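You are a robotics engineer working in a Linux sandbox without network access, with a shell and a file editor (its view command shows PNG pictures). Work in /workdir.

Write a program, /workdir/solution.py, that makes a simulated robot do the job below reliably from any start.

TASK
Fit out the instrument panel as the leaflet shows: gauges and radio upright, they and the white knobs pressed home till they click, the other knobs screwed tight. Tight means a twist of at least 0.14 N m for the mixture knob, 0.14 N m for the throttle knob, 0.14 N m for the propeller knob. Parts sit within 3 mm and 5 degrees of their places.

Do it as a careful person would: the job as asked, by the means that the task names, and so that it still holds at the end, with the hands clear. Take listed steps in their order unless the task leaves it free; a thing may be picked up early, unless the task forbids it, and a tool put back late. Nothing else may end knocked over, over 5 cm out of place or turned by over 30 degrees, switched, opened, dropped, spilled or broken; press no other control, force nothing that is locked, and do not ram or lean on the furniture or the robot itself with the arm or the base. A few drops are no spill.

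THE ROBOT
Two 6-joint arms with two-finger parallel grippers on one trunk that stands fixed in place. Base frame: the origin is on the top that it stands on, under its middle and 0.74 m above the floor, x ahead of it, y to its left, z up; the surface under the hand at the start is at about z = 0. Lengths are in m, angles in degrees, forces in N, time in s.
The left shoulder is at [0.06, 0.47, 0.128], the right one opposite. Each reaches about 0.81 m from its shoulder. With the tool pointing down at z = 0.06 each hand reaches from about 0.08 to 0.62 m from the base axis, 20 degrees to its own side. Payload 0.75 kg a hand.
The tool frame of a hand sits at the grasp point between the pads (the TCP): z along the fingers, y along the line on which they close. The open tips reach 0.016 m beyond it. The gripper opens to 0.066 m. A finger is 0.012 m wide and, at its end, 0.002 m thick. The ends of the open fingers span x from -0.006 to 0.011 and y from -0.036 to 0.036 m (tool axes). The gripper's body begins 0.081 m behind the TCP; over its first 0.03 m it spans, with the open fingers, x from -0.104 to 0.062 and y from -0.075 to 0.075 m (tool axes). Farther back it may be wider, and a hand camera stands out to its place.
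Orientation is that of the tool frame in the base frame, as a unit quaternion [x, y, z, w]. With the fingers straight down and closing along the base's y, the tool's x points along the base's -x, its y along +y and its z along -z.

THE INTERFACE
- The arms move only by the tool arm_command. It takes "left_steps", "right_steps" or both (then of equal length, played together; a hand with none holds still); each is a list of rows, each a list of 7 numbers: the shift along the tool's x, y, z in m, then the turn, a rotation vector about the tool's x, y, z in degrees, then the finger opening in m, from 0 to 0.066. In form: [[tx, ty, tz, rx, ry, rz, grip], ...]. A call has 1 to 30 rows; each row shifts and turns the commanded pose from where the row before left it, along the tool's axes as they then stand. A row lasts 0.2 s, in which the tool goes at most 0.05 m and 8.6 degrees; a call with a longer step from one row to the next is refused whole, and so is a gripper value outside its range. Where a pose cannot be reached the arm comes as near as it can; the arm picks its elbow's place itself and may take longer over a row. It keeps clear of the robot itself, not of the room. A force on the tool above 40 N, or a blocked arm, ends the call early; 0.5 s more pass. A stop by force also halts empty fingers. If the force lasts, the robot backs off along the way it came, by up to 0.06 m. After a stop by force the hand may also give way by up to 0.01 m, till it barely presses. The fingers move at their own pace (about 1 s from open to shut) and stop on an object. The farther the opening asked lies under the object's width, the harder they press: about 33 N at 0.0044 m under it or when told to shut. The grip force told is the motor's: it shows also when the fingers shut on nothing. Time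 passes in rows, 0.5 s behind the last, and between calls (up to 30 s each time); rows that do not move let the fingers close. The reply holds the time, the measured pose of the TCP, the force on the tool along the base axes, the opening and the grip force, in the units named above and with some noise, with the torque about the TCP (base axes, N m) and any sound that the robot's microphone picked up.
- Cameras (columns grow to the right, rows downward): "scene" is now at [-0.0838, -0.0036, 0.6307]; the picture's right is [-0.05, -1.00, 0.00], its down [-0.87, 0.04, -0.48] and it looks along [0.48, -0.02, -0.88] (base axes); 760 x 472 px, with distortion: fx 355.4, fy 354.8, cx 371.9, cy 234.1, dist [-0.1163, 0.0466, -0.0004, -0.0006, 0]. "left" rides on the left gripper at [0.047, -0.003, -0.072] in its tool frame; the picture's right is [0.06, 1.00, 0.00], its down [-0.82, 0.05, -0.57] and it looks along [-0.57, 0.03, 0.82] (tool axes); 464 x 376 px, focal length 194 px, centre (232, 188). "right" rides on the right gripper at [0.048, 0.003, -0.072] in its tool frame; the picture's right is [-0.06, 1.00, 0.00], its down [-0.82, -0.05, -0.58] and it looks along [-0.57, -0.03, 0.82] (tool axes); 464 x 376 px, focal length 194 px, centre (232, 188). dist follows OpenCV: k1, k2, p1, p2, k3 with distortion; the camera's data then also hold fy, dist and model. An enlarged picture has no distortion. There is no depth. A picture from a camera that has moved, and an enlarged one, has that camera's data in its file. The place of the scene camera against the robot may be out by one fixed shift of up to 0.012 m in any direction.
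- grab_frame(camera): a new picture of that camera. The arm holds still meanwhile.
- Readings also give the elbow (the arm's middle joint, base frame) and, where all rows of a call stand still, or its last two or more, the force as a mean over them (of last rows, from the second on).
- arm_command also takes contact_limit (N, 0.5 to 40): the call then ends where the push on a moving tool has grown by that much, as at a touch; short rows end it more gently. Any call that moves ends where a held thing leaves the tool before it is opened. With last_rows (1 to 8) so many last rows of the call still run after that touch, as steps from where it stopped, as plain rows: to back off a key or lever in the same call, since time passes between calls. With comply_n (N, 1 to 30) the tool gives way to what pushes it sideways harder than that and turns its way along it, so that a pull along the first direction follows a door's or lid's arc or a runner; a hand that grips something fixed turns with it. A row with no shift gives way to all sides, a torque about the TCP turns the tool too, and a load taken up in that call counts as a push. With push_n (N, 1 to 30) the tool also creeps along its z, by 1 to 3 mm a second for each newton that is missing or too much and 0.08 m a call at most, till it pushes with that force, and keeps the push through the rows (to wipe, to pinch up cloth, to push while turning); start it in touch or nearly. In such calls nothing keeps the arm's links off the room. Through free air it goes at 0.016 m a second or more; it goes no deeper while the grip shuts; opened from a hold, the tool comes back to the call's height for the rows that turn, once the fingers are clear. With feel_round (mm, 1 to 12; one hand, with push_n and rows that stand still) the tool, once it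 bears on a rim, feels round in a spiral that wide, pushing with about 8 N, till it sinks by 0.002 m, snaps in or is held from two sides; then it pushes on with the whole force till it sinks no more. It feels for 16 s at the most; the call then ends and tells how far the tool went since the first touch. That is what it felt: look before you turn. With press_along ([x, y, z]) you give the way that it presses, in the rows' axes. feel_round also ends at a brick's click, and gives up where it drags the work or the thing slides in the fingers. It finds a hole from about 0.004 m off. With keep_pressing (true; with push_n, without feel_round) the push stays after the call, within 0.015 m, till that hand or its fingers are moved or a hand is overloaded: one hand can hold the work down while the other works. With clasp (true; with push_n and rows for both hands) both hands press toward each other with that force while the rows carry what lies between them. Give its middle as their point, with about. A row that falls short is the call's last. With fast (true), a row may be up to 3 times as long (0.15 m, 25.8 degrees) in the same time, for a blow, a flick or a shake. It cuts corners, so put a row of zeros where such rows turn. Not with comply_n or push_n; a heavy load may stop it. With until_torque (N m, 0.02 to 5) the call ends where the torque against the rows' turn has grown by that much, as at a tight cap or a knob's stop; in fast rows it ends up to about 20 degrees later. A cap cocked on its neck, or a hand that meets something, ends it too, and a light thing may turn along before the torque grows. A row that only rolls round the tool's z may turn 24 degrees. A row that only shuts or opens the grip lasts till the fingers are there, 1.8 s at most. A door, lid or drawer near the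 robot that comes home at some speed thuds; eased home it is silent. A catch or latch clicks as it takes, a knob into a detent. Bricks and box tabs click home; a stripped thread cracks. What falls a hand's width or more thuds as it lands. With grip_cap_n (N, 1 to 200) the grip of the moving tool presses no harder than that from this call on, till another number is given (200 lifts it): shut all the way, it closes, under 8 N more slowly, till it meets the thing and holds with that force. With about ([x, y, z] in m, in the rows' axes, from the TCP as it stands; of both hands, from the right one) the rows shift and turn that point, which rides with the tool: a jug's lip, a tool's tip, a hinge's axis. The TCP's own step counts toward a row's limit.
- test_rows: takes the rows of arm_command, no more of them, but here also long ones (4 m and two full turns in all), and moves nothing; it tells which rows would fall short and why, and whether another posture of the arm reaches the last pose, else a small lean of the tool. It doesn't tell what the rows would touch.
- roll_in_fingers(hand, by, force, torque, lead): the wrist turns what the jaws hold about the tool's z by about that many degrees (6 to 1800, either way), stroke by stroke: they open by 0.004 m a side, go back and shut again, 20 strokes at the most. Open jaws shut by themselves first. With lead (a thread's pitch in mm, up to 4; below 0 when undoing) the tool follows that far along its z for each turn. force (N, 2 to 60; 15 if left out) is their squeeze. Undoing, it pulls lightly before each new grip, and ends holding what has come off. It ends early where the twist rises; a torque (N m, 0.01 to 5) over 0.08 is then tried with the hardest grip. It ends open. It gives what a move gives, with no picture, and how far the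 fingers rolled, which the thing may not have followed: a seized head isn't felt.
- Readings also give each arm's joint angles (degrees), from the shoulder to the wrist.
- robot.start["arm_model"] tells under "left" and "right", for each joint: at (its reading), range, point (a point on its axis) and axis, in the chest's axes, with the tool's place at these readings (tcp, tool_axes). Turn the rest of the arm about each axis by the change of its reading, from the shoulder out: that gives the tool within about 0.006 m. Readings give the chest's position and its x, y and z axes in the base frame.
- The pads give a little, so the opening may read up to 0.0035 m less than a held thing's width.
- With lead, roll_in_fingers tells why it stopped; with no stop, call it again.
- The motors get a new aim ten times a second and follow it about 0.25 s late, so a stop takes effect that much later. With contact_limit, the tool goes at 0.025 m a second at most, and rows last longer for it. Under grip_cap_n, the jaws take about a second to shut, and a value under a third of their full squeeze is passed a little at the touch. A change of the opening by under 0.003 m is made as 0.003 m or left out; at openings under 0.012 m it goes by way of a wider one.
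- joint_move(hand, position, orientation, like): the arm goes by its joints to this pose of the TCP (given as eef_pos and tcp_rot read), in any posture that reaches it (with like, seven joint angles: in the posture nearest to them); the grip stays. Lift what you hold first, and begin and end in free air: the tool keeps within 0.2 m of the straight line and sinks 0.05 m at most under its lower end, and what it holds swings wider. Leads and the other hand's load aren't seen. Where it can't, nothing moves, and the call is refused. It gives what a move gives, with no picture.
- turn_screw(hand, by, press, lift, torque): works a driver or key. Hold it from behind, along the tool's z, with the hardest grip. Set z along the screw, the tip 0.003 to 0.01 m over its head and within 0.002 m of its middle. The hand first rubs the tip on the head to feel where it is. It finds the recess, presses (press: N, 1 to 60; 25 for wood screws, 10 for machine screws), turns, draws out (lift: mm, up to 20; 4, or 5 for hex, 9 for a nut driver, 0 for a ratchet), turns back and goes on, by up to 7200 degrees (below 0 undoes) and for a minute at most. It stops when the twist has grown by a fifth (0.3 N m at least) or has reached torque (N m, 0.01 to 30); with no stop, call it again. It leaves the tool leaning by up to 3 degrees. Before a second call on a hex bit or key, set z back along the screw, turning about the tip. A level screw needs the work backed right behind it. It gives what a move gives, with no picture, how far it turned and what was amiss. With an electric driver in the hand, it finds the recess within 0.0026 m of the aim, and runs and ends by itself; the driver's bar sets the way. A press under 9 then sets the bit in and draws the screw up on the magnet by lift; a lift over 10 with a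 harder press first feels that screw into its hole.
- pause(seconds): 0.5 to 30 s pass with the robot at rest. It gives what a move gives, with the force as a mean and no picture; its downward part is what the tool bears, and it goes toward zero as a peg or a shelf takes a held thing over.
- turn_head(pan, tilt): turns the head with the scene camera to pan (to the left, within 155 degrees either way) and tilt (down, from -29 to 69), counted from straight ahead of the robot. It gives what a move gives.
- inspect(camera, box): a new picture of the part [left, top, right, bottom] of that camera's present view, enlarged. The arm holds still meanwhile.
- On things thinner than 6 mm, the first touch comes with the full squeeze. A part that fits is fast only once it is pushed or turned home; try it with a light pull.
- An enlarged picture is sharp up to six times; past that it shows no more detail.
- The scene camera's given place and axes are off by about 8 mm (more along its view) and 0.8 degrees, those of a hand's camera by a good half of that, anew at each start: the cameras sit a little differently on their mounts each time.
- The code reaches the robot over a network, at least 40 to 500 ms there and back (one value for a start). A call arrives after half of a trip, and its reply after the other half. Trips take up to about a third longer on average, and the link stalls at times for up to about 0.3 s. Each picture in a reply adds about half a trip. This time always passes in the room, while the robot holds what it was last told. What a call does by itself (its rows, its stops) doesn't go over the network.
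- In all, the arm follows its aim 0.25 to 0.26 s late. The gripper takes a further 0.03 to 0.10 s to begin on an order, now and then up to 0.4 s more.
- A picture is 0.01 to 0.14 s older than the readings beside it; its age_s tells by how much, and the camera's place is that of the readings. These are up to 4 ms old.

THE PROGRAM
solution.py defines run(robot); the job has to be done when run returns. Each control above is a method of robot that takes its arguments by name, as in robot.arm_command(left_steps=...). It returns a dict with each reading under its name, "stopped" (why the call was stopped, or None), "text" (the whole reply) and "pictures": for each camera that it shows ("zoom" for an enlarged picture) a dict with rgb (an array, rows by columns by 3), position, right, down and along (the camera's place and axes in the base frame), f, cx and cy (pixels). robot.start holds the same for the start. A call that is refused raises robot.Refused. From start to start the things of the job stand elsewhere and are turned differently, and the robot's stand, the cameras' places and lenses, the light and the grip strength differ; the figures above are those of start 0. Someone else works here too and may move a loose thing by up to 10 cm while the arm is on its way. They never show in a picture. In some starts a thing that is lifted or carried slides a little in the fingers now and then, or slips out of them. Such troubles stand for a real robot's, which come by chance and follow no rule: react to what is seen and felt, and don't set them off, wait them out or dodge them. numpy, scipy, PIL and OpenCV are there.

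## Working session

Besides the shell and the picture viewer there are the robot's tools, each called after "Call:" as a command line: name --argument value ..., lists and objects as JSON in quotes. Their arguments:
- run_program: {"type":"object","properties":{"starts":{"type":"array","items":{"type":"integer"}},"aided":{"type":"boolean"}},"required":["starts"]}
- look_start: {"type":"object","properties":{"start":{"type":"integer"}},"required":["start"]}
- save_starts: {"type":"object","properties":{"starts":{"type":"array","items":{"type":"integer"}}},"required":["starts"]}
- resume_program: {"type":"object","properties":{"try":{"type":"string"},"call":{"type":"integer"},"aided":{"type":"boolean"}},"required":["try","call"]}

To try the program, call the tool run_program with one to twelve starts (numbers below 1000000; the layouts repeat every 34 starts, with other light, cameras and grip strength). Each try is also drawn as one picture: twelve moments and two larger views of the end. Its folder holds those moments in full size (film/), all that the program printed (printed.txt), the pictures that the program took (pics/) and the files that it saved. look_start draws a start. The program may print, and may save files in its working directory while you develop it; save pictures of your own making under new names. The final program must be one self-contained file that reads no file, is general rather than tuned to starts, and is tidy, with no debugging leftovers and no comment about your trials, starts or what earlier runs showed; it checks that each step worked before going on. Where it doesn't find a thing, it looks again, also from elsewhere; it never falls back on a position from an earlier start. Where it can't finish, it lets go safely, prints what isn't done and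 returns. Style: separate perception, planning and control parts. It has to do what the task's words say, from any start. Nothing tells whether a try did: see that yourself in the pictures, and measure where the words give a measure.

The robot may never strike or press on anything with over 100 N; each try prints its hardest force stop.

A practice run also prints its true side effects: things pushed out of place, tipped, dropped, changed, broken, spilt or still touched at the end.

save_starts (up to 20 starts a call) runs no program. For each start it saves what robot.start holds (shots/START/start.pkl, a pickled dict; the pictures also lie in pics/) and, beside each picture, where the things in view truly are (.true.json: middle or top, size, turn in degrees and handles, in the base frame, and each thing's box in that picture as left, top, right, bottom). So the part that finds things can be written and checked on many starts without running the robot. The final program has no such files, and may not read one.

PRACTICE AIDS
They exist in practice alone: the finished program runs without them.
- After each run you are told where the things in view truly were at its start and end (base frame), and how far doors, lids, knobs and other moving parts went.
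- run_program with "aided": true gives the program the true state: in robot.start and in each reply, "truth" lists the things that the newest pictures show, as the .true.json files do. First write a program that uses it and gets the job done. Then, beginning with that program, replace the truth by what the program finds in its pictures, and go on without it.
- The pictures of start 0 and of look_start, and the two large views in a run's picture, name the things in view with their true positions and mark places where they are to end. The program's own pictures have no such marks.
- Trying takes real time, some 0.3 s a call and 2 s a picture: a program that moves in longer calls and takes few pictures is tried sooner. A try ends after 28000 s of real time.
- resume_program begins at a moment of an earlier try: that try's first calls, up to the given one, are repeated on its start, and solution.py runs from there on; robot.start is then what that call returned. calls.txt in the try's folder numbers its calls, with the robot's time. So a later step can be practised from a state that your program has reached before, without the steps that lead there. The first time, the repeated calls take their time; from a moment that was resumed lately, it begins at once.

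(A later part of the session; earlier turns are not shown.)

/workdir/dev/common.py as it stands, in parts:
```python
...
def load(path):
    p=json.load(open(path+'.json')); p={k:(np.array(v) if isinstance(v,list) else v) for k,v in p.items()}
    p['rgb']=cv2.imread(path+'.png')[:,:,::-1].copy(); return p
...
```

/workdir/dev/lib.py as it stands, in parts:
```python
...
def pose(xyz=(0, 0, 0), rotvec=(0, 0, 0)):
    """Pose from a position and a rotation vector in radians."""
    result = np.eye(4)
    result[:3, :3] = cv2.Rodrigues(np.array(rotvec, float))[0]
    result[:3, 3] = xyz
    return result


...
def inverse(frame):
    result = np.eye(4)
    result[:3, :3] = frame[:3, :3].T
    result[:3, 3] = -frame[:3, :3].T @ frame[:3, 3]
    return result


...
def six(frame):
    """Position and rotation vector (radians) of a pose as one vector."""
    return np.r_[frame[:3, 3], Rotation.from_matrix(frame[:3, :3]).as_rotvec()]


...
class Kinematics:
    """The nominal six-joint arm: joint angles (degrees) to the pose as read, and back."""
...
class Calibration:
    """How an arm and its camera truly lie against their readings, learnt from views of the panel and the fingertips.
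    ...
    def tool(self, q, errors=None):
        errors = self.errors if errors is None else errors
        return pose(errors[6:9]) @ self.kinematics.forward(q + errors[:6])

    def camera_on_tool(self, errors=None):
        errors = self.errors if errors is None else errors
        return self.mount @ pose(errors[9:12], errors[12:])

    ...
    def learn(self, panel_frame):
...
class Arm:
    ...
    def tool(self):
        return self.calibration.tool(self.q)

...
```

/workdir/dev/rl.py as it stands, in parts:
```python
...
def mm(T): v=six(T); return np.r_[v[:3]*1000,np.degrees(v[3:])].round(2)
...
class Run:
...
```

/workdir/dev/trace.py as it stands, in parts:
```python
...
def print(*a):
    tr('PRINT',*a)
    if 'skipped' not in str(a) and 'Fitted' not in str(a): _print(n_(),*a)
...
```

```bash
cd /workdir; cat dev/tt.sh; cat dev/build.py; cat dev/rl.py; ls dev; cat runs/026_start11/printed.txt | head -70
```

```text
#!/bin/bash
# tt.sh RUN FROM TO [grep -v pattern]
awk -v a=$2 -v b=$3 '$1+0>=a && $1+0<=b' /workdir/runs/$1*/trace.txt | grep -v -E "${4:-found|  panel|grip 0|carry_over|pick_up|let_go|line_up}" | cut -c1-${W:-130} | sed 's/  */ /g'
# build.py            -> dev/lib.py only
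# build.py final      -> solution.py = src
# build.py dev [only=a,b] [resume=RUN:CALL] [extra.py ...]
import sys,glob,os,pickle,base64
os.chdir('/workdir')
parts=[open(f).read().strip('\n') for f in sorted(glob.glob('src/*.py'))]
def join(ps): return '\n\n\n'.join(ps)+'\n'
open('dev/lib.py','w').write(join(parts))
if len(sys.argv)>1:
    for a in sys.argv[1:]:
        if a=='dev': parts.append(open('dev/trace.py').read())
        elif a.startswith('only='): parts.append('ONLY=%r'%a[5:].split(','))
        elif a.startswith('resume='):
            r,c=a[7:].split(':'); d=glob.glob(f'runs/{r}*')[0]; S=pickle.load(open(d+'/states.pkl','rb'))
            b=base64.b64encode(S[int(c)]).decode(); parts.append('BASE[0]=%s\nSTATE="""\n%s"""'%(c,'\n'.join(b[i:i+100] for i in range(0,len(b),100))))
        elif a!='final': parts.append(open('dev/'+a).read())
    open('solution.py','w').write(join(parts))
# run loader: R=Run('010_start0'); R.pic(call) -> picture dict ; R.sight(call)
from common import load,mont,pickle,glob,os,sys
from lib import *
np.set_printoptions(precision=4,suppress=True,linewidth=180)
def mm(T): v=six(T); return np.r_[v[:3]*1000,np.degrees(v[3:])].round(2)
def ex(text): return [l for l in text.split('\n') if not l.startswith(('left_','right_','chest','head pan','left joints','right joints'))]
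class Run:
    def __init__(s,name):
        s.dir=glob.glob(f'/workdir/runs/{name}*')[0]; s.L=pickle.load(open(s.dir+'/log.pkl','rb'))
        fs=[f[:-4] for f in sorted(glob.glob(s.dir+'/pics/*.png'),key=lambda f:int(os.path.basename(f).split('_')[0]))]
        calls=[i for i,(n,k,d) in enumerate(s.L) if i and d['pictures']]; fs=fs[len(fs)-len(calls):]
        s.files=dict(zip(calls,fs)); s.S={d['call']:d for d in pickle.load(open(s.dir+'/sights.pkl','rb'))}
    def pic(s,c): return load(s.files[c])
    def img(s,c): return cv2.imread(s.files[c]+'.png')
    def sight(s,c,mask=True):
        d=s.S[c]; return Sight(s.pic(c),d['frame'],[placed(d['tool'],p) for p in Hand.fingers(d['opening'])] if mask and 'tool' in d else None)
    def show(s,calls,cols=4,scale=1,path='/workdir/tmp/m.png'):
        ims=[]
        for c in calls:
            c=min(s.files,key=lambda k:abs(k-c)); i=s.img(c)
            if i.shape[1]>500: i=cv2.resize(i,(604,376),interpolation=cv2.INTER_AREA)[:,70:534].copy()
            cv2.putText(i,str(c),(4,18),0,0.6,(255,0,255),2); ims.append(i)
        mont(ims,cols,path,scale)
def draw(sight,solids,crop=None,size=300,col=(0,255,0),img=None):
    im=np.ascontiguousarray(sight.rgb[...,::-1].astype(np.uint8)) if img is None else img
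    im=(im*(0.7+0.3*sight.clear[...,None])).astype(np.uint8)
    px=sight.project(np.concatenate([s.corners() for s in solids]) if crop is None else crop); c=(px.min(0)+px.max(0))/2; r=(px.max(0)-px.min(0)).max()*0.7; k=size/2/r
    M=np.array([[k,0,size/2-k*c[0]],[0,k,size/2-k*c[1]]]); im=cv2.warpAffine(im,M,(size,size),flags=cv2.INTER_CUBIC)
    for s in solids:
        p=sight.project(s.corners())@M[:,:2].T+M[:,2]; cv2.polylines(im,[cv2.convexHull((p*16).astype(np.int32))],True,col,1,cv2.LINE_AA,4)
    return im
if __name__=='__main__':
    R=Run(sys.argv[1]); a=sys.argv[2:]
    if len(a)==1 and '-' in a[0]: lo,hi=map(int,a[0].split('-')); calls=[c for c in R.files if lo<=c<=hi]
    else: calls=list(map(int,a))
    n=len(calls); R.show(calls,min(n,4 if n<=12 else 6),0.85 if n<=8 else 0.7 if n<=12 else 0.55)
atlas.py
build.py
calscene.py
camerr.py
camerr_005_start0.pkl
camerr_006_start1.pkl
common.py
dialposes.pkl
dials.py
e1.py
e2.py
e3.py
e4.py
e5.py
e6.py
ed.py
exp10.py
exp11.py
exp12.py
exp2.py
exp3.py
exp4.py
exp5.py
exp6.py
exp7.py
exp8.py
exp9.py
expbase.py
explib.py
fing.py
fit1.py
fit2.py
fit3.py
kin0.py
lib.py
log.py
mkface.py
mkworld.py
mont.py
nudge.py
ov.py
pan1.py
pan2.py
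panel_ortho.png
panels.pkl
radio_face.png
radio_fit.pkl
radio_fit2.pkl
rl.py
scene_005_start0.pkl
scene_006_start1.pkl
src_023
t_cal.py
t_dims.py
t_ent.py
t_find.py
t_find2.py
t_free.py
t_kn2.py
t_kn3.py
t_knob.py
t_leaf.py
t_list.py
t_mv.py
t_none.py
t_panel.py
t_plan.py
t_press.py
t_radio.py
t_radio2.py
t_radio3.py
t_radio4.py
t_rep.py
t_rep2.py
t_self.py
t_shaft.py
t_x.py
trace.py
trk.py
tt.sh
worlds.pkl
316 Trouble: the radio does not sit in its place
324 Trouble: the radio lies otherwise than it seemed
344 Trouble: the volume knob is not where the hand expects it
437 Trouble: the fingers do not get round the tuning knob
453 Trouble: the fingers do not get round the tuning knob
469 Trouble: the fingers do not get round the tuning knob
553 Trouble: the mixture knob is not where the hand expects it
569 Trouble: the mixture knob is not where the hand expects it
585 Trouble: the mixture knob is not where the hand expects it
601 Trouble: the mixture knob is not where the hand expects it
601 Not done: the mixture knob: the mixture knob is not where the hand expects it
608 Trouble: the propeller knob is not where the hand expects it
624 Trouble: the propeller knob is not where the hand expects it
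640 Trouble: the propeller knob is not where the hand expects it
656 Trouble: the propeller knob is not where the hand expects it
656 Not done: the propeller knob: the propeller knob is not where the hand expects it
699 Trouble: a move of the right arm was refused: row 11 steps farther than a row can; nothing moved
750 Trouble: a move of the right arm was refused: row 10 steps farther than a row can; nothing moved
```

```bash
cd /workdir; cat dev/trace.py 2>/dev/null | head -220
```

```text
# ---- dev layer: logging, tracing, part subsets, resume ----
import pickle, time, traceback, copyreg
np.set_printoptions(precision=4,suppress=True,linewidth=170)
ONLY=None; STATE=None; SIGHTS=[]; MOVES=[]; LOG=[]; TR=[]; STATES={}; BASE=[0]
class Log:
    def __init__(s,robot):
        s.r=robot; s.items=[('start',{},s.strip(robot.start))]; s.Refused=robot.Refused; s.start=robot.start; s.truth={}; s.keep(robot.start); s.time=0
    def keep(s,r):
        for t in r.get('truth',[]) or []: s.truth[t['name']]=t
        s.time=r.get('time',getattr(s,'time',0))
    def strip(s,r):
        d=dict(r); d['pictures']={c:{k:v for k,v in p.items() if k!='rgb'} for c,p in r.get('pictures',{}).items()}
        return d
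    def __getattr__(s,name):
        f=getattr(s.r,name)
        def g(**kw):
            t=time.time()
            r=f(**kw); d=s.strip(r); d['real']=time.time()-t
            s.items.append((name,kw,d)); s.keep(r)
            e=[l for l in r.get('text','').split('\n') if l.startswith(('heard','stopped')) and 'None' not in l] if name!='grab_frame' else []
            if r.get('heard') or r.get('stopped'): tr('      !',r.get('heard'),str(r.get('stopped')).split(';')[0].replace('(the readings are from after the stop)','')[:110])
            return r
        return g
    def save(s):
        for n,o in(('log',s.items),('sights',SIGHTS),('moves',MOVES),('states',STATES)): pickle.dump(o,open(n+'.pkl','wb'))
        open('trace.txt','w').write('\n'.join(TR)+'\n')
def n_(): return len(LOG[0].items)-1
def tr(*a): TR.append('%4d '%n_()+' '.join(str(x) for x in a))
def mm(T): v=six(T); return '['+' '.join('%.1f'%x for x in np.r_[v[:3]*1000,np.degrees(v[3:])])+']'
def at(T): return None if T is None else '(%.0f %.0f %.1f y%.0f l%.1f)'%(*(T[:3,3]*1000),yaw_of(T),lean_of(T))
def dw(a,b):
    d=a@inverse(b); return '['+' '.join('%.1f'%x for x in np.r_[(a-b)[:3,3]*1000,np.degrees(six(d)[3:])])+']'
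def wrap(cls,name,before=None,after=None):
    f=getattr(cls,name)
    def g(self,*a,**k):
        if before: before(self,*a,**k)
        r=f(self,*a,**k)
        if after: after(self,r,*a,**k)
        return r
    setattr(cls,name,g)
wrap(Arm,'look',after=lambda s,r,*a,**k: SIGHTS.append(dict(call=n_(),hand=s.hand,frame=r.frame,tool=s.tool,q=s.q,opening=s.opening)))
wrap(Head,'look',after=lambda s,r,*a,**k: SIGHTS.append(dict(call=n_(),frame=r.frame)))
wrap(Arm,'send',after=lambda s,r,aims,**o: MOVES.append(dict(call=n_(),hand=s.hand,aim=aims[-1],q=s.q,tool=s.tool,way=s.way.copy(),ok=r,opt=o,n=len(aims))))
def force(arm): return np.round(LOG[0].items[-1][2].get(arm.hand+'_wrist_force',[0]),0)
wrap(Arm,'settle',after=lambda s,r,goal,*a,**k: tr('      settle',dw(s.tool,goal)))
wrap(Arm,'nudge',after=lambda s,r,goal,*a,**k: NUDGE and tr('       nudge',dw(s.tool,goal),force(s)))
NUDGE=False
wrap(Arm,'travel',after=lambda s,r,goal,*a,**k: tr('      travel',s.hand,at(goal@FINGERS_DOWN),dw(s.tool,goal)))
wrap(Arm,'press',after=lambda s,r,q,f: tr('      press',f,force(s),at(s.tool@FINGERS_DOWN)))
wrap(Arm,'feel_round',after=lambda s,r: tr('      felt',LOG[0].items[-1][2].get('the %s tool went since the first touch'%s.hand)))
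wrap(Arm,'set_grip',after=lambda s,r,o,**k: tr('      grip',round(o,4),'->',s.opening))
wrap(Arm,'twist',after=lambda s,r,a,*b,**k: tr('      twist',round(a),'->',round(s.twist_angle,1),k,at(s.tool@FINGERS_DOWN)))
def _m(s,r,sights,frame,reach,spread):
    if len(TR) and DEPTH[0]==0: tr('      measure',s.name,'%.1f/%.1f'%(r.agreeing,r.in_view),at(r.frame),'moved',dw(r.frame,frame)); SIGHTS[-1].setdefault('fits',[]).append((s.name,frame,r.frame))
DEPTH=[0]; FITS=[]
wrap(Part,'measure',after=lambda s,r,*a: FITS.append(r))
_cm=Handling.measure
def cm(s,frames,reach,spread):
    FITS.clear()
    try: return _cm(s,frames,reach,spread)
    finally:
        if FITS: _m(s.part,max(FITS,key=lambda f:f.merit(frames[0])),None,frames[0],reach,spread)
Handling.measure=cm
_fp=find_part
def find_part(part,*a):
    DEPTH[0]+=1
    try: r=_fp(part,*a)
    finally: DEPTH[0]-=1
    T=[t for t in (LOG[0].items[-1][2].get('truth') or [])+list(LOG[0].truth.values()) if t['name'].split()[0]==part.name.split()[0] and 'radio knob'!=t['name']]
    tr('    found',part.name,at(r),'truth',(T[0]['centre'],T[0]['yaw']) if T else ''); SIGHTS[-1].setdefault('fits',[]).append((part.name,r,r))
    return r
wrap(Scout,'panel_seen_by',after=lambda s,r,*a,**k: tr('      panel',dw(r,s.bench.panel.frame)))
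wrap(Scout,'find_fixtures',after=lambda s,r: tr('panel',at(s.bench.panel.frame),'leaflet',at(s.bench.leaflet[1].frame)))
wrap(Scout,'calibrate',after=lambda s,r,a: tr('calibrated',a.hand,a.calibration.errors[:6].round(1),(a.calibration.errors[6:12]*1000).round(1),np.degrees(a.calibration.errors[12:]).round(1)))
wrap(Pressing,'run',before=lambda s: tr('    press_on_face'))
wrap(Handling,'check_seat',before=lambda s: tr('    check_seat'),after=lambda s,r: tr('      seat',dw(s.part.frame,s.bench.panel.frame@s.part.home)))
for _n in('survey','sweep','search_panel'): wrap(Scout,_n,before=lambda s,*a,_n=_n: tr('  '+_n))
wrap(Carry,'run',before=lambda s: tr('  LEG',s.part.name,s.arm.hand,'tilt',s.grasp.tilt,'w',s.grasp.width,'merit %.0f'%s.leg.merit,at(s.leg.start),'->',at(s.leg.end),'home' if s.leg.ends_home else ''))
for _n in [n for n,v in vars(Carry).items() if callable(v) and not n.startswith('_') and n not in('run','measure','regauge','check_grip','tool_for','has_clicked','lies_below','regrip','offer','stroke','spot','hover','sinks','dipped')]:
    wrap(Carry,_n,before=lambda s,*a,_n=_n,**k: tr('    '+_n))
wrap(Carry,'lies_below',after=lambda s,r,h,home: tr('      over home',dw(s.arm.tool@s.held,home)))
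def state(job):
    A=[{k:v for k,v in vars(a).items() if k not in('robot','calibration','kinematics')} for a in job.arms]
    C=[{k:v for k,v in vars(a.calibration).items() if k!='kinematics'} for a in job.arms]
    st=dict(job.robot.start); st.pop('truth',None)
    st['pictures']={c:dict(p,rgb=None,shape=np.shape(p['rgb'])) for c,p in st['pictures'].items()}
    return pickle.dumps(dict(arms=A,cal=C,start=st,panel=job.bench.panel.frame,leaflet=[vars(s) for s in job.bench.leaflet],parts=[(p.frame,p.fast) for p in job.bench.parts],head=job.scout.head.error))
_fit=Job.fit
def fit(self,part):
    if ONLY and part.name.split()[0] not in ONLY or self.is_done(part): return None if self.is_done(part) else 'skipped'
    STATES[n_()+BASE[0]]=state(self); tr('PART',part.name,'call',n_()+BASE[0],'t=%.0f'%LOG[0].time,'real %.0f'%(time.time()-T0)); r=_fit(self,part); LOG[0].save(); return r
Job.fit=fit
_print=print
def print(*a):
    tr('PRINT',*a)
    if 'skipped' not in str(a) and 'Fitted' not in str(a): _print(n_(),*a)
T0=time.time(); _run=run
def run(robot):
    R=Log(robot); LOG.append(R)
    if STATE:
        S=pickle.loads(base64.b64decode(STATE)); R.start=S['start']
        for p in R.start['pictures'].values(): p['rgb']=np.zeros(p['shape'],np.uint8)
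        _fpan=find_panel; globals()['find_panel']=lambda s:S['panel']
        def prepare(job):
            globals()['find_panel']=_fpan
            for a,A,C in zip(job.arms,S['arms'],S['cal']): vars(a).update(A); vars(a.calibration).update(C)
            job.bench.leaflet=[Solid(**s) for s in S['leaflet']]; job.scout.head.error=S['head']
            for p,(f,k) in zip(job.bench.parts,S['parts']): p.frame,p.fast=f,k
        Job.prepare=prepare
    try: _run(R)
    finally: tr('END t=%.0f'%R.time,'real %.0f'%(time.time()-T0)); R.save()
```

```bash
cd /workdir; dev/tt.sh 026_start11 285 470 'xxxx' | grep -v "found" | head -150; grep -E "calibrated|PART" runs/026_start11/trace.txt | cut -c1-150
```

```text
 286 settle [0.2 -0.1 0.1 -0.4 -0.1 -0.2]
 287 measure radio 19.3/19.6 (210 104 94.6 y-90 l3.9) moved [0.2 -0.2 0.5 0.0 -0.2 0.0]
 288 panel [0.0 0.0 0.0 0.0 0.0 0.0]
 292 settle [-0.5 1.5 -0.4 0.0 -0.4 0.0]
 293 measure radio 19.2/19.6 (210 106 93.7 y-89 l3.6) moved [0.1 -0.3 0.2 -0.1 -0.1 0.1]
 293 snaps_in
 293 slides_in
 297 measure radio 18.8/19.6 (210 108 81.9 y-89 l2.9) moved [0.2 -0.1 0.2 -0.1 -0.0 0.1]
 297 over home [-0.1 4.3 20.9 -2.9 -0.4 0.0]
 299 measure radio 18.9/19.8 (210 107 74.8 y-90 l3.1) moved [0.3 -0.4 0.2 -0.0 -0.1 0.0]
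 299 over home [-0.1 3.4 13.8 -3.0 -0.5 -0.1]
 301 press 10 [ 5. 22. 15.] (208 106 75.0 y90 l12.8)
 302 press 17 [ 7. 30. 20.] (208 106 75.0 y90 l12.8)
 303 ! None stopped in row 1 (right hand): the force on the tool passed its limit at 40 N 
 303 press 24 [-4. -9. -2.] (207 106 75.3 y90 l12.7)
 304 measure radio 18.1/19.0 (210 107 65.2 y-90 l1.2) moved [0.3 0.0 0.1 -0.9 -0.0 -0.1]
 304 over home [-0.3 3.3 4.2 0.1 -1.2 -0.0]
 304 let_go
 305 grip 0.048 -> 0.0481
 307 check_seat
 308 panel [0.0 0.0 0.0 0.0 0.0 0.0]
 309 measure radio 21.3/22.9 (211 108 62.8 y-89 l0.2) moved [0.8 4.1 1.8 0.1 0.2 0.0]
 309 give_up
 311 grip 0.0481 -> 0.0481
 313 grip 0.048 -> 0.0481
 314 check_seat
 315 panel [0.0 0.0 0.0 0.0 0.0 0.0]
 316 measure radio 21.5/23.0 (211 108 62.6 y-89 l0.2) moved [1.2 4.0 1.6 0.1 0.2 0.0]
 316 PRINT Trouble: the radio does not sit in its place
 316 LEG radio left tilt 0 w 0.034 merit 26 (211 108 62.6 y-89 l0.2) -> (210 104 61.0 y-90 l0.0) home
 316 pick_up
 317 travel right (270 -500 300.0 y0 l0.0) [-1.8 -3.3 -0.2 -0.2 0.1 -0.2]
 318 travel left (211 105 133.1 y-89 l0.2) [3.7 -2.5 -0.5 -0.3 0.2 0.2]
 319 measure radio 18.2/22.3 (210 104 62.2 y-89 l0.2) moved [-0.8 -4.4 -0.3 -0.1 0.0 -0.0]
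 319 give_up
 321 grip 0.048 -> 0.0479
 323 grip 0.048 -> 0.0479
 324 PRINT Trouble: the radio lies otherwise than it seemed
 324 press_on_face
 325 travel left (211 101 107.0 y-60 l0.0) [-1.1 -0.1 -1.8 -0.1 -0.1 -0.3]
 326 panel [-0.4 -0.4 0.4 -0.0 0.0 -0.2]
 328 settle [0.6 0.4 -0.8 -0.4 -0.1 0.1]
 330 ! snap None
 330 press 17 [ 3. -11. 22.] (210 101 77.5 y-60 l0.4)
 333 grip 0.04 -> 0.04
 334 check_seat
 335 panel [-0.1 -0.3 0.3 0.0 0.0 0.0]
 336 measure radio 21.1/21.4 (210 104 60.5 y-90 l0.5) moved [0.3 -0.2 -0.9 -0.2 -0.5 -0.0]
 336 seat [0.3 -0.2 -0.9 -0.2 -0.5 -0.0]
 336 PRINT Fitted the radio
 336 PART volume knob call 336 t=477 real 494
 336 LEG volume knob right tilt 0 w 0.0191 merit 28 (196 -144 14.3 y90 l0.0) -> (120 -80 14.4 y180 l0.0) 
 336 pick_up
 337 travel left (270 500 300.0 y0 l0.0) [-0.3 -0.7 0.2 -0.2 0.3 -0.3]
 338 travel right (196 -144 78.8 y90 l0.0) [0.3 -0.8 1.2 -0.3 -0.2 -0.1]
 339 measure volume knob 7.3/12.0 (200 -132 14.8 y90 l0.0) moved [4.0 11.1 0.5 0.0 0.0 0.0]
 339 give_up
 341 grip 0.0331 -> 0.0331
 343 grip 0.0331 -> 0.0331
 344 PRINT Trouble: the volume knob is not where the hand expects it
 344 survey
 345 travel right (270 -500 300.0 y0 l0.0) [2.1 0.5 -1.1 -0.1 0.1 0.0]
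 353 LEG volume knob right tilt 0 w 0.0191 merit 24 (449 -110 14.4 y-30 l0.0) -> (120 40 14.4 y0 l0.0) 
 353 pick_up
 354 travel right (449 -110 78.9 y-30 l0.0) [-1.7 -2.0 1.5 -0.1 -0.2 0.2]
 355 measure volume knob 11.6/12.0 (455 -115 14.0 y-30 l0.1) moved [5.4 -4.5 -0.4 0.0 0.1 0.0]
 357 measure volume knob 10.8/12.0 (454 -115 13.6 y-30 l0.1) moved [-0.4 -0.8 -0.4 0.0 0.0 -0.0]
 361 settle [0.1 1.1 3.1 0.8 -0.7 -0.2]
 362 grip 0 -> 0.0178
 363 measure volume knob 8.7/9.3 (453 -120 13.0 y-31 l0.8) moved [-0.1 -0.2 -0.3 0.2 0.1 -0.0]
 365 measure volume knob 8.7/9.3 (454 -120 74.7 y-31 l0.7) moved [0.3 -0.2 0.5 0.2 -0.1 -0.0]
 365 put_down
 365 carry_over
 366 travel right (120 42 72.6 y-0 l0.8) [-1.2 0.9 -2.7 -0.4 -0.0 0.1]
 367 measure volume knob 9.0/9.4 (119 41 61.8 y0 l0.4) moved [-0.0 -0.3 0.0 0.0 -0.1 0.0]
 369 measure volume knob 8.7/9.4 (121 40 18.5 y0 l0.5) moved [0.8 -0.4 -1.0 0.0 0.4 -0.0]
 371 let_go
 372 grip 0.0331 -> 0.0322
 374 LEG volume knob left tilt 0 w 0.0191 merit 23 (120 40 14.4 y0 l0.0) -> (210 144 77.0 y30 l0.0) home
 374 pick_up
 375 travel right (270 -500 300.0 y0 l0.0) [-0.8 -0.2 1.1 -0.1 0.2 0.1]
 376 travel left (120 40 78.9 y0 l0.0) [0.1 -0.5 -1.3 -0.0 0.2 -0.1]
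 377 measure volume knob 10.9/12.0 (122 38 14.8 y-0 l0.1) moved [2.5 -1.6 0.4 -0.0 0.1 -0.0]
 379 measure volume knob 10.2/12.0 (122 38 14.7 y-0 l0.1) moved [-0.3 -0.0 -0.1 -0.0 0.1 -0.0]
 382 settle [0.2 0.2 -0.8 0.6 0.2 0.1]
 383 grip 0 -> 0.0175
 384 measure volume knob 8.0/8.6 (122 38 14.8 y-0 l0.5) moved [0.2 0.4 0.0 -0.2 0.4 0.0]
 386 measure volume knob 8.0/8.5 (119 37 76.8 y-0 l0.7) moved [-0.1 -0.6 1.2 -0.1 -0.2 0.0]
 386 carry_over
 387 travel left (210 144 109.2 y31 l0.7) [2.2 2.9 -0.7 -0.1 -0.1 0.3]
 388 measure volume knob 7.9/8.5 (211 147 103.9 y31 l0.0) moved [-0.5 -0.4 -0.9 0.2 0.1 -0.0]
 388 line_up
 390 panel [-0.4 -0.4 0.4 0.0 0.0 0.0]
 392 settle [-0.1 0.3 -0.8 0.1 -0.0 0.1]
 393 measure volume knob 8.3/8.5 (209 144 88.6 y31 l0.1) moved [0.2 -0.0 -0.5 -0.1 0.1 0.0]
 393 snaps_in
 393 drops_in
 395 measure volume knob 8.3/8.5 (209 143 85.3 y31 l0.8) moved [0.0 -0.2 0.2 0.4 0.1 -0.0]
 395 over home [0.2 -0.9 7.9 -0.8 -0.3 0.1]
 396 ! None stopped in row 3 (left hand): it sank and bears again, or is held from two sides
 396 felt [-0.0006, 0.0005, -0.0068]
 397 measure volume knob 8.2/8.6 (209 143 78.7 y31 l1.2) moved [0.2 -0.1 0.2 0.3 -0.0 0.0]
 397 over home [-0.4 -0.4 1.3 -1.2 -0.4 0.1]
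 399 press 10 [ 0. -5. 7.] (209 144 82.0 y30 l0.6)
 400 press 17 [ 4. -9. 16.] (209 144 81.6 y30 l0.9)
 401 press 24 [ 2. -9. 21.] (209 144 81.6 y30 l0.9)
 403 measure volume knob 8.4/8.6 (209 144 78.6 y30 l0.5) moved [-0.0 -0.3 -0.0 -0.2 0.2 -0.0]
 403 over home [-0.5 -0.1 1.2 -0.2 -0.5 -0.7]
 403 let_go
 404 grip 0.0331 -> 0.0335
 406 check_seat
 407 panel [-0.4 -0.2 0.3 0.0 0.0 0.0]
 408 measure volume knob 11.5/12.0 (209 144 78.8 y-89 l0.5) moved [-0.2 -0.1 1.5 -0.3 0.4 0.0]
 408 seat [-0.2 -0.1 1.5 -0.3 0.4 -0.0]
 408 press_on_face
 409 travel left (211 141 123.0 y-60 l0.0) [0.4 0.2 -0.2 -0.1 0.3 0.3]
 410 panel [-0.2 -0.2 0.3 0.0 0.0 0.0]
 412 settle [-0.4 0.1 -1.4 0.5 0.2 0.2]
 414 ! snap None
 414 press 17 [ 6. -13. 28.] (212 141 92.7 y-60 l0.4)
 417 grip 0.04 -> 0.04
 418 check_seat
 419 panel [-0.1 -0.1 0.2 -0.0 0.1 -0.0]
 420 measure volume knob 11.0/12.0 (210 144 77.5 y-90 l0.6) moved [0.0 0.2 0.3 0.5 0.3 -0.0]
 420 seat [0.0 0.2 0.3 0.5 0.3 0.0]
 420 PRINT Fitted the volume knob
 420 PART tuning knob call 420 t=593 real 580
 420 LEG tuning knob right tilt 0 w 0.0191 merit 23 (196 -143 14.3 y-90 l0.0) -> (210 64 77.0 y0 l0.0) home
 420 pick_up
 421 travel left (270 500 300.0 y0 l0.0) [1.2 0.4 1.1 0.3 -0.3 -0.3]
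 422 travel right (196 -143 78.8 y-90 l0.0) [-0.8 -0.6 -0.5 -0.1 0.2 0.4]
 423 measure tuning knob 7.8/12.0 (196 -142 14.7 y-90 l0.0) moved [0.3 1.9 0.4 -0.0 0.0 0.0]
 425 measure tuning knob 8.5/12.0 (196 -142 16.0 y-90 l0.1) moved [-0.1 -0.6 1.3 -0.0 0.0 -0.0]
 427 ! None stopped in row 3 (right hand): the force on the tool passed its limit at 49 N 
 429 ! None stopped in row 4 (right hand): the force on the tool passed its limit at 53 N 
 429 settle [0.2 0.1 9.8 5.2 -2.2 0.7]
 431 ! None stopped in row 4 (right hand): the force on the tool passed its limit at 52 N 
 432 settle [0.8 0.5 11.8 12.8 -5.6 0.7]
 432 give_up
 434 grip 0.0331 -> 0.0328
 436 grip 0.0331 -> 0.0327
 437 PRINT Trouble: the fingers do not get round the tuning knob
 437 LEG tuning knob right tilt 0 w 0.0191 merit 21 (196 -142 16.0 y60 l0.1) -> (210 64 77.0 y0 l0.0) home
 437 pick_up
 438 travel right (196 -142 80.5 y60 l0.1) [-1.1 -0.0 -1.5 -0.3 0.0 0.2]
 439 measure tuning knob 8.0/12.0 (202 -135 16.5 y60 l0.1) moved [5.4 7.5 0.5 0.0 0.0 -0.0]
 441 measure tuning knob 9.4/12.0 (201 -136 17.4 y60 l0.1) moved [-0.4 -1.7 0.9 0.0 0.1 -0.0]
 443 ! None stopped in row 3 (right hand): the force on the tool passed its limit at 48 N 
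 445 settle [-0.1 -0.4 7.9 4.8 -2.3 -0.5]
 446 ! None stopped in row 2 (right hand): the force on the tool passed its limit at 55 N 
  25 calibrated left [-0.1  0.3  0.1 -1.9 -0.4  0.8] [-7.5  9.1 -0.3 -2.2 -5.5 -2.6] [ 0.2 -0.1  0. ]
  36 calibrated right [ 1.6  3.7 -3.5 -3.7 -0.7 -3.6] [-6.3  3.8 19.7 -1.8 -4.3 -2.2] [ 0.4  1.1 -0.9]
  36 PART airspeed gauge call 36 t=93 real 180
  68 PART horizon gauge call 68 t=133 real 214
 102 PART altitude gauge call 102 t=175 real 247
 143 PART turn gauge call 143 t=225 real 292
 173 PART heading gauge call 173 t=260 real 323
 205 PART climb gauge call 205 t=298 real 354
 245 PART radio call 245 t=353 real 399
 336 PART volume knob call 336 t=477 real 494
 420 PART tuning knob call 420 t=593 real 580
 545 PART mixture knob call 545 t=762 real 716
 601 PART propeller knob call 601 t=828 real 766
 656 PART throttle knob call 656 t=894 real 819
```

```bash
cd /workdir; cat dev/t_cal.py | head -50; dev/tt.sh 026_start11 0 36 'found' | head -30; grep -h calibrated runs/02[3-6]*/trace.txt | cut -c1-130; cd dev; python3 rl.py 026_start11 14-36
```

```text
from rl import *
for name in sys.argv[1:]:
    R=Run(name); tr=open(R.dir+'/trace.txt').read(); import re
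    m=re.search(r'panel \((-?\d+) (-?\d+) 51.0 y(-?\d+)',tr); P=Panel(); P.frame=upright((int(m[1])/1e3,int(m[2])/1e3,.051),int(m[3]))
    for c,d in R.S.items():
        if 'tool' not in d or R.L[c][0]!='grab_frame' or c>46: continue
        S=R.sight(c); w=fit_pose([S],P.frame,P.words,(0.036,0.012),(0.015,0.015,0.008,3,3,3)); f=P.measure([S],P.frame,0.036,(0.015,0.015,0.008,3,3,3)); g=P.measure([S],P.frame,0.02,(0.015,0.015,0.008,3,3,3))
        print(name,c,d['hand'],'words',w.agreeing,w.in_view,mm(inverse(P.frame)@w.frame).round(0),'| .03',f.agreeing,f.in_view,'| .015',g.agreeing,g.in_view,mm(inverse(P.frame)@g.frame).round(0))
 3 travel left (270 500 300.0 y0 l0.0) [0.8 -1.5 -1.1 -0.2 0.3 -0.3]
 4 travel right (270 -500 300.0 y0 l0.0) [0.0 2.1 -1.9 0.2 -0.2 0.3]
 7 panel (288 63 51.0 y-90 l0.0) leaflet (654 20 15.0 y-4 l0.0)
 7 survey
 16 travel left (282 73 159.6 y-61 l0.0) [-0.7 0.7 -1.7 -0.2 0.1 0.1]
 18 travel left (246 38 148.8 y29 l20.0) [0.3 -1.5 -0.2 0.1 0.3 -0.2]
 20 travel left (311 74 157.3 y29 l20.0) [0.8 1.6 -1.6 0.4 -0.2 -0.3]
 22 travel left (266 51 157.3 y-151 l20.0) [-1.4 1.0 0.7 0.2 0.1 0.1]
 24 travel left (330 87 148.8 y-151 l20.0) [1.2 0.4 1.7 0.4 -0.3 0.1]
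 25 calibrated left [-0.1 0.3 0.1 -1.9 -0.4 0.8] [-7.5 9.1 -0.3 -2.2 -5.5 -2.6] [ 0.2 -0.1 0. ]
 26 travel left (270 500 300.0 y0 l0.0) [0.5 0.7 -0.8 -0.1 0.2 0.0]
 27 travel right (282 12 159.6 y65 l0.0) [3.2 1.1 -1.1 0.1 0.2 -0.1]
 29 travel right (332 2 148.8 y155 l20.0) [1.2 -0.9 0.6 -0.3 -0.3 -0.3]
 31 travel right (265 33 157.3 y155 l20.0) [-2.2 0.3 -1.7 -0.1 0.6 0.1]
 33 travel right (312 13 157.3 y-25 l20.0) [1.6 -0.4 -11.1 -1.3 0.5 -0.2]
 35 travel right (244 44 148.8 y-25 l20.0) [-2.0 -0.3 3.8 0.4 0.3 0.1]
 36 calibrated right [ 1.6 3.7 -3.5 -3.7 -0.7 -3.6] [-6.3 3.8 19.7 -1.8 -4.3 -2.2] [ 0.4 1.1 -0.9]
 36 PART airspeed gauge call 36 t=93 real 180
 36 LEG airspeed gauge left tilt 0 w 0.054 merit 27 (314 384 33.2 y-126 l0.0) -> (363 181 62.5 y-90 l0.0) home
 36 pick_up
  25 calibrated left [-0.   0.1 -0.6  1.  -0.2  0.3] [-8.2  6.6 -0.8 -6.2  0.2 -0.2] [0.2 0.2 0. ]
  36 calibrated right [-0.1 -0.1  0.   1.2  1.1  1. ] [-3.1  1.8 -1.  -0.5  0.8 -4.5] [ 0.2 -0.2  0.3]
  25 calibrated left [-1.3 -0.2  0.   3.3 -0.9 -0.4] [-19.2   5.8  -1.2   0.2  -1.3   8.9] [ 0.3 -0.1  0.3]
  36 calibrated right [ 0.2  0.2 -0.3  0.8  0.  -3. ] [-11.1   0.7   1.   -4.3   1.1  -7.5] [-0.6 -0.1 -0.1]
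  25 calibrated left [ 1.3  0.2  0.2 -0.2 -2.3 -3.8] [ 6.8  3.6  0.5 -1.8 -0.4 -3.3] [-0.3 -0.1 -0.5]
  36 calibrated right [-1.5  0.  -0.2  1.6  0.6 -2.3] [-4.8  0.5 -1.2 -1.1  0.5  3.1] [-0.  -0.   0.2]
  25 calibrated left [ 0.3  0.1 -0.2 -0.2 -1.1  1.2] [-6.3 12.6 -1.6 -2.4  1.8  7.4] [ 0.2 -0.  -0.3]
  38 calibrated right [-1.5 -0.5  0.8  2.  -2.2  0.7] [-17.   13.9  -4.7   3.6   1.9   7.3] [-0.2  0.2  0.2]
  25 calibrated left [-1.   0.4 -0.6  1.  -0.4  2.3] [ 2.1 -0.2 -0.2  2.4 -1.8 -0.3] [ 0.1 -0.2 -0.2]
  36 calibrated right [-0.6  0.1  0.   4.3 -1.2 -0. ] [14.  -7.2  0.1 -2.  -0.8 -0.1] [-0.1 -0.2 -0.1]
  25 calibrated left [ 1.   0.   0.3 -0.5 -1.2 -3.1] [ -5.  -12.8  -1.2  -1.4  -0.3  -6.8] [ 0.2 -0.2  0.1]
  36 calibrated right [ 0.5  0.6 -0.5 -5.2 -1.4  0.6] [-24.6  -7.2  -1.5   3.2   0.7   2.6] [ 0.3 -0.3  0.3]
  25 calibrated left [-0.9 -0.  -0.   1.8 -0.4 -2.5] [-9.8  4.8 -1.3 -5.9  0.  -3. ] [0.6 0.1 0.5]
  36 calibrated right [ 0.6  0.8 -0.5 -3.2 -0.9 -0.2] [-14.5   7.5  -0.9  -5.6   1.    4.2] [-0.2  0.1 -0.5]
  25 calibrated left [-0.1  0.1 -0.1 -1.  -2.2  1.1] [-29.4  -1.9  -0.9   2.3   1.9   1.4] [-0.1 -0.   0. ]
  38 calibrated right [ 0.7  0.5 -0.3 -1.6  2.2  2. ] [-10.1  -0.7  -1.2  -4.1   1.7   1.2] [-0.1  0.2  0.2]
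  25 calibrated left [ 1.3  0.3  0.1 -0.2 -2.2 -3.8] [ 6.7  4.   0.9 -1.8 -0.4 -3.3] [-0.2 -0.1 -0.5]
  36 calibrated right [-1.5  0.  -0.2  1.6  0.6 -2.3] [-4.8  0.5 -0.9 -1.1  0.4  3.1] [-0.1 -0.   0.2]
  25 calibrated left [-1.   0.3 -0.4  1.  -0.4  2.3] [ 2.2 -0.6 -0.7  2.4 -1.8 -0.3] [ 0.1 -0.2 -0.2]
  36 calibrated right [-0.6  0.   0.   4.3 -1.1 -0.1] [13.4 -6.6 -0.4 -2.  -0.9 -0.1] [-0.1 -0.2 -0.1]
  27 calibrated left [ 0.1  0.1 -0.3 -0.1 -0.   4.3] [-4.3  0.4 -1.5  0.2 -0.8  0.7] [ 0.2 -0.3 -0.5]
  38 calibrated right [ 0.6  0.4 -0.6 -2.3 -0.1  1.6] [-6.5  1.7 -2.1  3.3 -1.5 -1.9] [ 0.  -0.1  0.3]
  25 calibrated left [-1.3 -0.2  0.1  3.3 -0.9 -0.4] [-19.3   5.7  -1.4   0.2  -1.3   8.9] [ 0.3 -0.1  0.3]
  36 calibrated right [ 0.1 -0.  -0.1  0.8  0.1 -3. ] [-11.    1.5   0.1  -4.4   1.1  -7.5] [-0.6 -0.1 -0.1]
  25 calibrated left [ 1.4  0.3  0.1 -0.2 -2.2 -3.8] [ 6.7  4.2  0.8 -1.8 -0.4 -3.3] [-0.2 -0.1 -0.5]
  36 calibrated right [-1.5 -0.  -0.1  1.5  0.7 -2.3] [-4.5  0.8 -1.2 -1.2  0.4  3.1] [-0.1 -0.   0.2]
  25 calibrated left [-1.   0.1 -0.3  1.  -0.4  2.3] [ 2.7 -0.9 -1.1  2.3 -1.8 -0.3] [ 0.1 -0.2 -0.2]
  36 calibrated right [-0.6 -0.1  0.2  4.2 -1.1 -0.1] [13.9 -6.4 -0.8 -2.  -0.9 -0.2] [-0.1 -0.2 -0.1]
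  25 calibrated left [-0.2  0.2  0.1  1.   1.4 -1.5] [ 7.2 -5.8 -0.2  3.4  2.5  3.1] [ 0.3 -0.1  0.2]
  36 calibrated right [-0.4 -0.2  0.3  1.  -0.6 -0.2] [ 0.3 -8.5 -0.6 -2.3  0.2 -8.7] [-0.2  0.3  0.1]
  25 calibrated left [-0.2 -0.1 -0.3  2.  -0.5  0.9] [ 3.5 -0.1 -0.9 -1.9  2.5  1.8] [-0.2 -0.2 -0.2]
  36 calibrated right [-1.1  1.5 -0.8  1.2 -0.  -1.6] [ -1.9  -6.8   2.7  -0.8   2.  -11.9] [ 0.1 -0.5  0.2]
  25 calibrated left [-0.1  0.3  0.1 -1.9 -0.4  0.8] [-7.5  9.1 -0.3 -2.2 -5.5 -2.6] [ 0.2 -0.1  0. ]
  36 calibrated right [ 1.6  3.7 -3.5 -3.7 -0.7 -3.6] [-6.3  3.8 19.7 -1.8 -4.3 -2.2] [ 0.4  1.1 -0.9]
  25 calibrated left [ 0.1  0.   0.3 -1.8  1.4  1.7] [ 9.  -7.3  0.2  0.7 -1.8 -3.6] [ 0.1 -0.4 -0.1]
  36 calibrated right [ 2.1  0.  -0.4 -4.9 -0.1 -1.9] [ 8.8 -3.4 -2.1 -0.7  0.7  5.7] [-0.3  0.1 -0.3]
  25 calibrated left [ 0.6  0.2 -0.3 -2.7 -0.7  0.1] [ 6.1  7.4 -1.  -1.9  1.4 -1.1] [-0.   0.4  0.2]
  36 calibrated right [-0.1 -0.  -0.6  3.1 -1.1 -4. ] [12.   1.8 -0.1 -4.3 -0.3 -0.6] [-0.1 -0.3  0.6]
  25 calibrated left [-0.9 -0.2 -0.   1.7  0.6 -2.7] [ 0.8  0.  -3.  -2.6  0.3  5.6] [ 0.1 -0.1 -0.6]
  36 calibrated right [-0.4 -0.1  0.3  2.1  0.6 -2.2] [ 5.3 -2.7 -1.8 -0.1  4.   8. ] [-0.1  0.2 -0.3]
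  25 calibrated left [-0.4 -0.2  0.3  0.6  0.  -1.1] [ 8.2  0.3  0.2 -1.2 -2.9 -4.5] [ 0.1 -0.3  0.1]
  36 calibrated right [-0.8 -0.4  0.   4.2  2.  -4.6] [17.3 -6.8 -1.4 -3.1  1.   6.9] [ 0.3 -0.1 -0.2]
  25 calibrated left [ 1.5  0.2 -0.7 -3.5 -0.4  2. ] [  4.5 -10.2  -3.2  -0.2  -1.5   6.8] [ 0.2  0.4 -0. ]
  36 calibrated right [-0.   0.4 -0.5 -0.2  1.2  0.6] [ 8.3 -9.3 -0.9 -2.4  0.3 -3.7] [-0.6  0.2  0.1]
  27 calibrated left [-1.   0.4 -0.5  1.  -0.4  2.3] [ 2.  -0.1 -0.1  2.4 -1.8 -0.3] [ 0.1 -0.2 -0.2]
  38 calibrated right [-0.6 -0.1  0.1  4.3 -1.1 -0.1] [13.8 -6.6 -0.7 -2.  -0.9 -0.2] [-0.2 -0.2 -0.1]
  25 calibrated left [-0.2  0.6 -0.5  1.4 -0.2  2.8] [ 8.4  6.3  1.8  1.1 -4.  -1.1] [ 0.1 -0.5 -0.1]
  36 calibrated right [-1.   0.5  0.1  1.9 -1.  -1.2] [ 2.3  0.5  2.7  0.3  3.2 -0.3] [-0.1  0.1  0.1]
```

View /workdir/tmp/m.png

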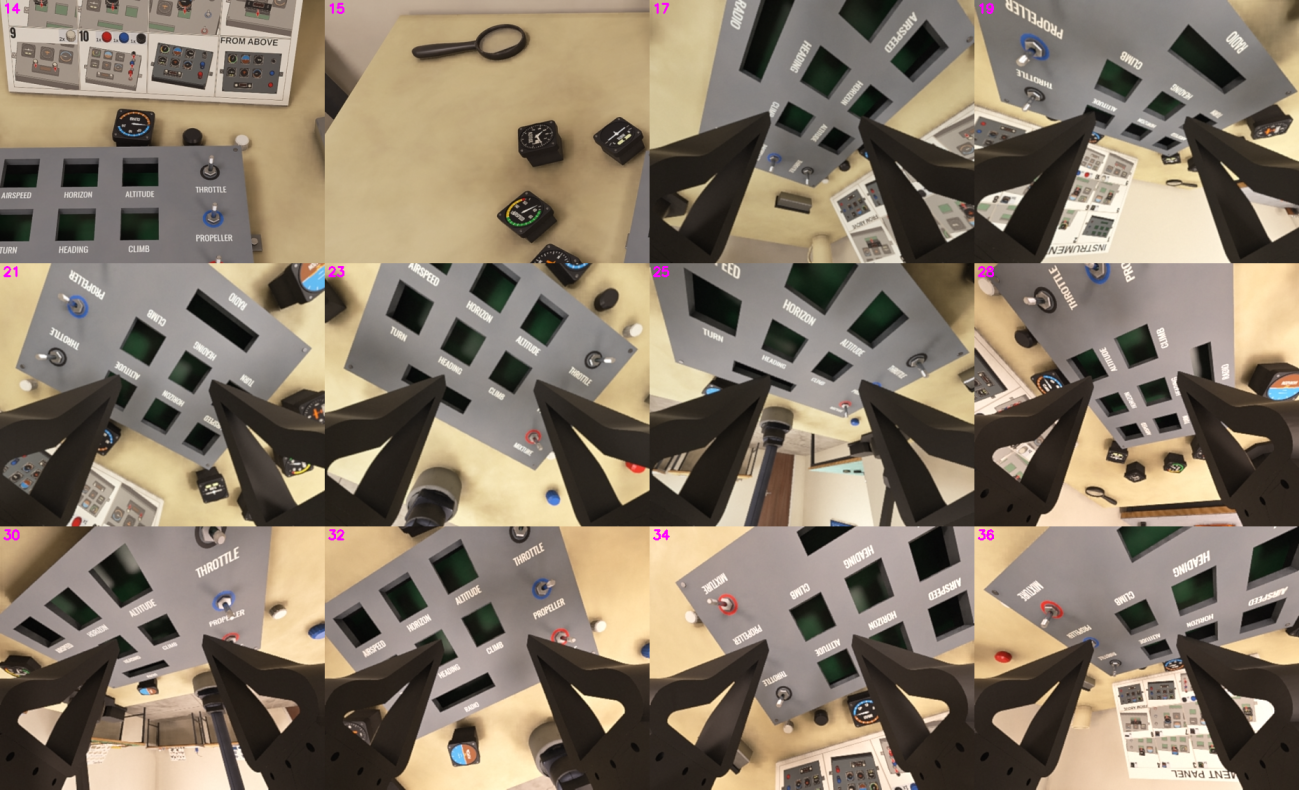

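```bash
cd /workdir/dev; python3 build.py; cat > t_cal2.py <<'E'
from rl import *
import lib
def cal(name,hand):
    R=Run(name); S=pickle.load(open(R.dir+'/states.pkl','rb')); st=pickle.loads(S[min(S)])
    i=0 if hand=='left' else 1
    K=Kinematics(st['start'],hand); C=Calibration(K,hand); vars(C).update(st['cal'][i]); return R,C,st
if __name__=='__main__':
  for name in sys.argv[1:]:
    for hand in('left','right'):
        R,C,st=cal(name,hand); P=st['panel']
        print(name,hand,C.errors[:6].round(1),(C.errors[6:12]*1000).round(1))
        for q,seen,w in C.panel_views:
            m=six(inverse(C.tool(q)@C.camera_on_tool()@seen)@P); print('   ',q.round(0),mm(pose(m[:3],m[3:])),(w@m).round(1))
        V=list(C.panel_views)
        for k in range(len(V)):
            C.panel_views=V[:k]+V[k+1:]; C.errors=np.zeros(15); C.learn(P); q,seen,w=V[k]
            m=six(inverse(C.tool(q)@C.camera_on_tool()@seen)@P); print('   without',k,C.errors[:6].round(1),(C.errors[6:12]*1000).round(1),mm(pose(m[:3],m[3:])))
E
sed -i 's/^from lib import \*/from lib import *\nimport __main__, lib\nfor _n in ("Solid","Fit","Grasp"): setattr(__main__,_n,getattr(lib,_n))/' rl.py
python3 t_cal2.py 026_start11 2>&1 | cut -c1-170; python3 - <<'E'
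import pickle
L=pickle.load(open('/workdir/runs/026_start11/log.pkl','rb'))
for c in range(27,37):
    n,k,d=L[c]; print(c,n,d.get('time'),d.get('right_eef_pos'),d.get('right_joint angles'),d.get('right_wrist_force'),[ (p.get('age_s'),p['position']) for p in d['pictures'].values()], len(k.get('right_steps',[])))
E
```

```text
026_start11 left [-0.1  0.3  0.1 -1.9 -0.4  0.8] [-7.5  9.1 -0.3 -2.2 -5.5 -2.6]
    [61. 20. 77.  0. 83.  0.] [ 0.    0.04 -0.13  0.03  0.01  0.01] [-0.   0.1 -0.4  0.1  0.   0.2]
    [ 74.  28.  66. -17.  90. 104.] [-0.02 -0.02 -0.47  0.09  0.01  0.01] [-0.  -0.1 -1.6  1.1  0.1  0.1]
    [49. 27. 67. 21. 90. 77.] [ 0.08  0.05  0.45  0.1   0.05 -0.01] [ 0.2  0.2  1.4  0.8  0.5 -0.2]
    [ 72.  26.  68. -18.  90. -79.] [-0.19 -0.2  -0.34  0.14  0.06 -0.02] [-0.7 -0.6 -1.2  1.3  0.7 -0.3]
    [  47.   28.   66.   21.   91. -105.] [0.12 0.13 0.6  0.06 0.02 0.02] [0.4 0.3 1.9 0.7 0.2 0.2]
   without 0 [-0.1  0.3  0.1 -1.9 -0.4  0.8] [-7.5  9.2 -0.2 -2.2 -5.5 -2.6] [-0.01  0.06 -0.19  0.03  0.01  0.01]
   without 1 [-0.1  0.2  0.2 -1.9 -0.4  0.8] [-7.5  8.8 -0.2 -2.2 -5.4 -2.5] [ 0.03 -0.13 -0.62  0.12  0.    0.01]
   without 2 [-0.1  0.3  0.1 -1.9 -0.4  0.8] [-7.7  9.1 -0.3 -2.2 -5.4 -2.5] [ 0.15  0.06  0.61  0.09  0.05 -0.03]
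   without 3 [-0.   0.2  0.1 -1.9 -0.4  0.9] [-7.   9.1 -0.5 -2.2 -5.5 -2.6] [-0.28 -0.31 -0.45  0.15  0.11 -0.02]
   without 4 [-0.   0.4  0.  -2.  -0.4  0.9] [-7.5  9.5 -0.3 -2.2 -5.5 -2.6] [ 0.3   0.11  0.83  0.07 -0.03  0.04]
026_start11 right [ 1.6  3.7 -3.5 -3.7 -0.7 -3.6] [-6.3  3.8 19.7 -1.8 -4.3 -2.2]
    [65. 39. 44.  0. 97. -0.] [ 0.85 -2.16 -0.16  0.07  0.02  0.01] [ 2.8 -7.  -0.5  0.5  0.2  0.2]
    [ 50.  42.  44.  22.  98. -97.] [ 0.86  0.77 -0.09 -0.06  0.02 -0.04] [ 2.8  2.5 -0.3 -0.7  0.1 -0.5]
    [ 73.  42.  42. -16. 100. -80.] [ 0.6   0.14  0.72 -0.11  0.11  0.02] [ 1.9  0.4  2.3 -0.8  1.3  0.2]
    [ 53.  43.  43.  23. 100.  86.] [-2.97  0.55  0.39  0.17 -0.23  0.03] [-9.7  1.9  1.3  0.8 -2.7  0.4]
    [ 75.  41.  44. -16.  98. 103.] [-2.46 -0.37 -0.65  0.08 -0.13 -0.03] [-8.1 -1.3 -2.1  0.7 -1.6 -0.4]
   without 0 [ 1.5  4.3 -4.2 -3.7 -0.6 -3.6] [-7.2  3.5 23.  -2.1 -4.4 -1.6] [ 2.18 -2.86 -0.31  0.06  0.04  0.02]
   without 1 [ 1.5  0.5 -0.4 -3.7 -0.6 -3.6] [-4.  13.9  6.4 -2.3 -4.4 -1.3] [ 3.85  4.93 -0.45 -0.07  0.01 -0.05]
   without 2 [ 1.4  4.2 -4.1 -3.7 -0.6 -3.8] [-8.6  4.3 22.  -2.2 -4.2 -1.9] [ 1.78  0.54  1.08 -0.06  0.25  0.06]
   without 3 [ 1.5  4.3 -4.1 -3.7 -0.7 -3.6] [-7.8  1.4 22.8 -2.6 -4.4 -1.2] [-4.89  0.66  0.76  0.16 -0.27  0.04]
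   without 4 [ 1.8  3.1 -3.  -3.7 -0.7 -3.2] [-2.9  2.9 17.9 -2.5 -4.2 -1. ] [-4.62 -1.6  -1.26  0.01 -0.31 -0.07]
27 arm_command 76.3 [0.2856, 0.0128, 0.1585] [64.9, 39.0, 0.0, 44.4, 0.2, 96.7, -0.3] [-11.5, -22.9, -7.9] [] 17
28 grab_frame None None None None [(0.03, array([ 0.2622, -0.0272,  0.2298]))] 0
29 arm_command 80.2 [0.34, -0.0157, 0.1474] [50.3, 41.8, 0.0, 44.3, 22.1, 98.0, -96.8] [-6.5, -6.6, 0.3] [] 12
30 grab_frame None None None None [(0.041, array([ 0.4   , -0.0524,  0.1954]))] 0
31 arm_command 83.1 [0.2699, 0.0178, 0.1494] [72.6, 42.2, 0.0, 42.0, -16.1, 100.2, -80.2] [-8.6, -24.0, -7.5] [] 6
32 grab_frame None None None None [(0.037, array([0.2906, 0.0049, 0.2319]))] 0
33 arm_command 89.9 [0.3151, -0.0008, 0.1475] [53.1, 43.0, 0.0, 42.5, 23.2, 99.5, 85.7] [8.6, 12.8, 2.5] [] 25
34 grab_frame None None None None [(0.041, array([0.3045, 0.0131, 0.2319]))] 0
35 arm_command 92.7 [0.2466, 0.0262, 0.1456] [75.1, 41.3, 0.0, 44.2, -15.6, 98.5, 103.0] [-1.0, -7.0, -7.4] [] 6
36 grab_frame None None None None [(0.041, array([0.1911, 0.0619, 0.2015]))] 0
```

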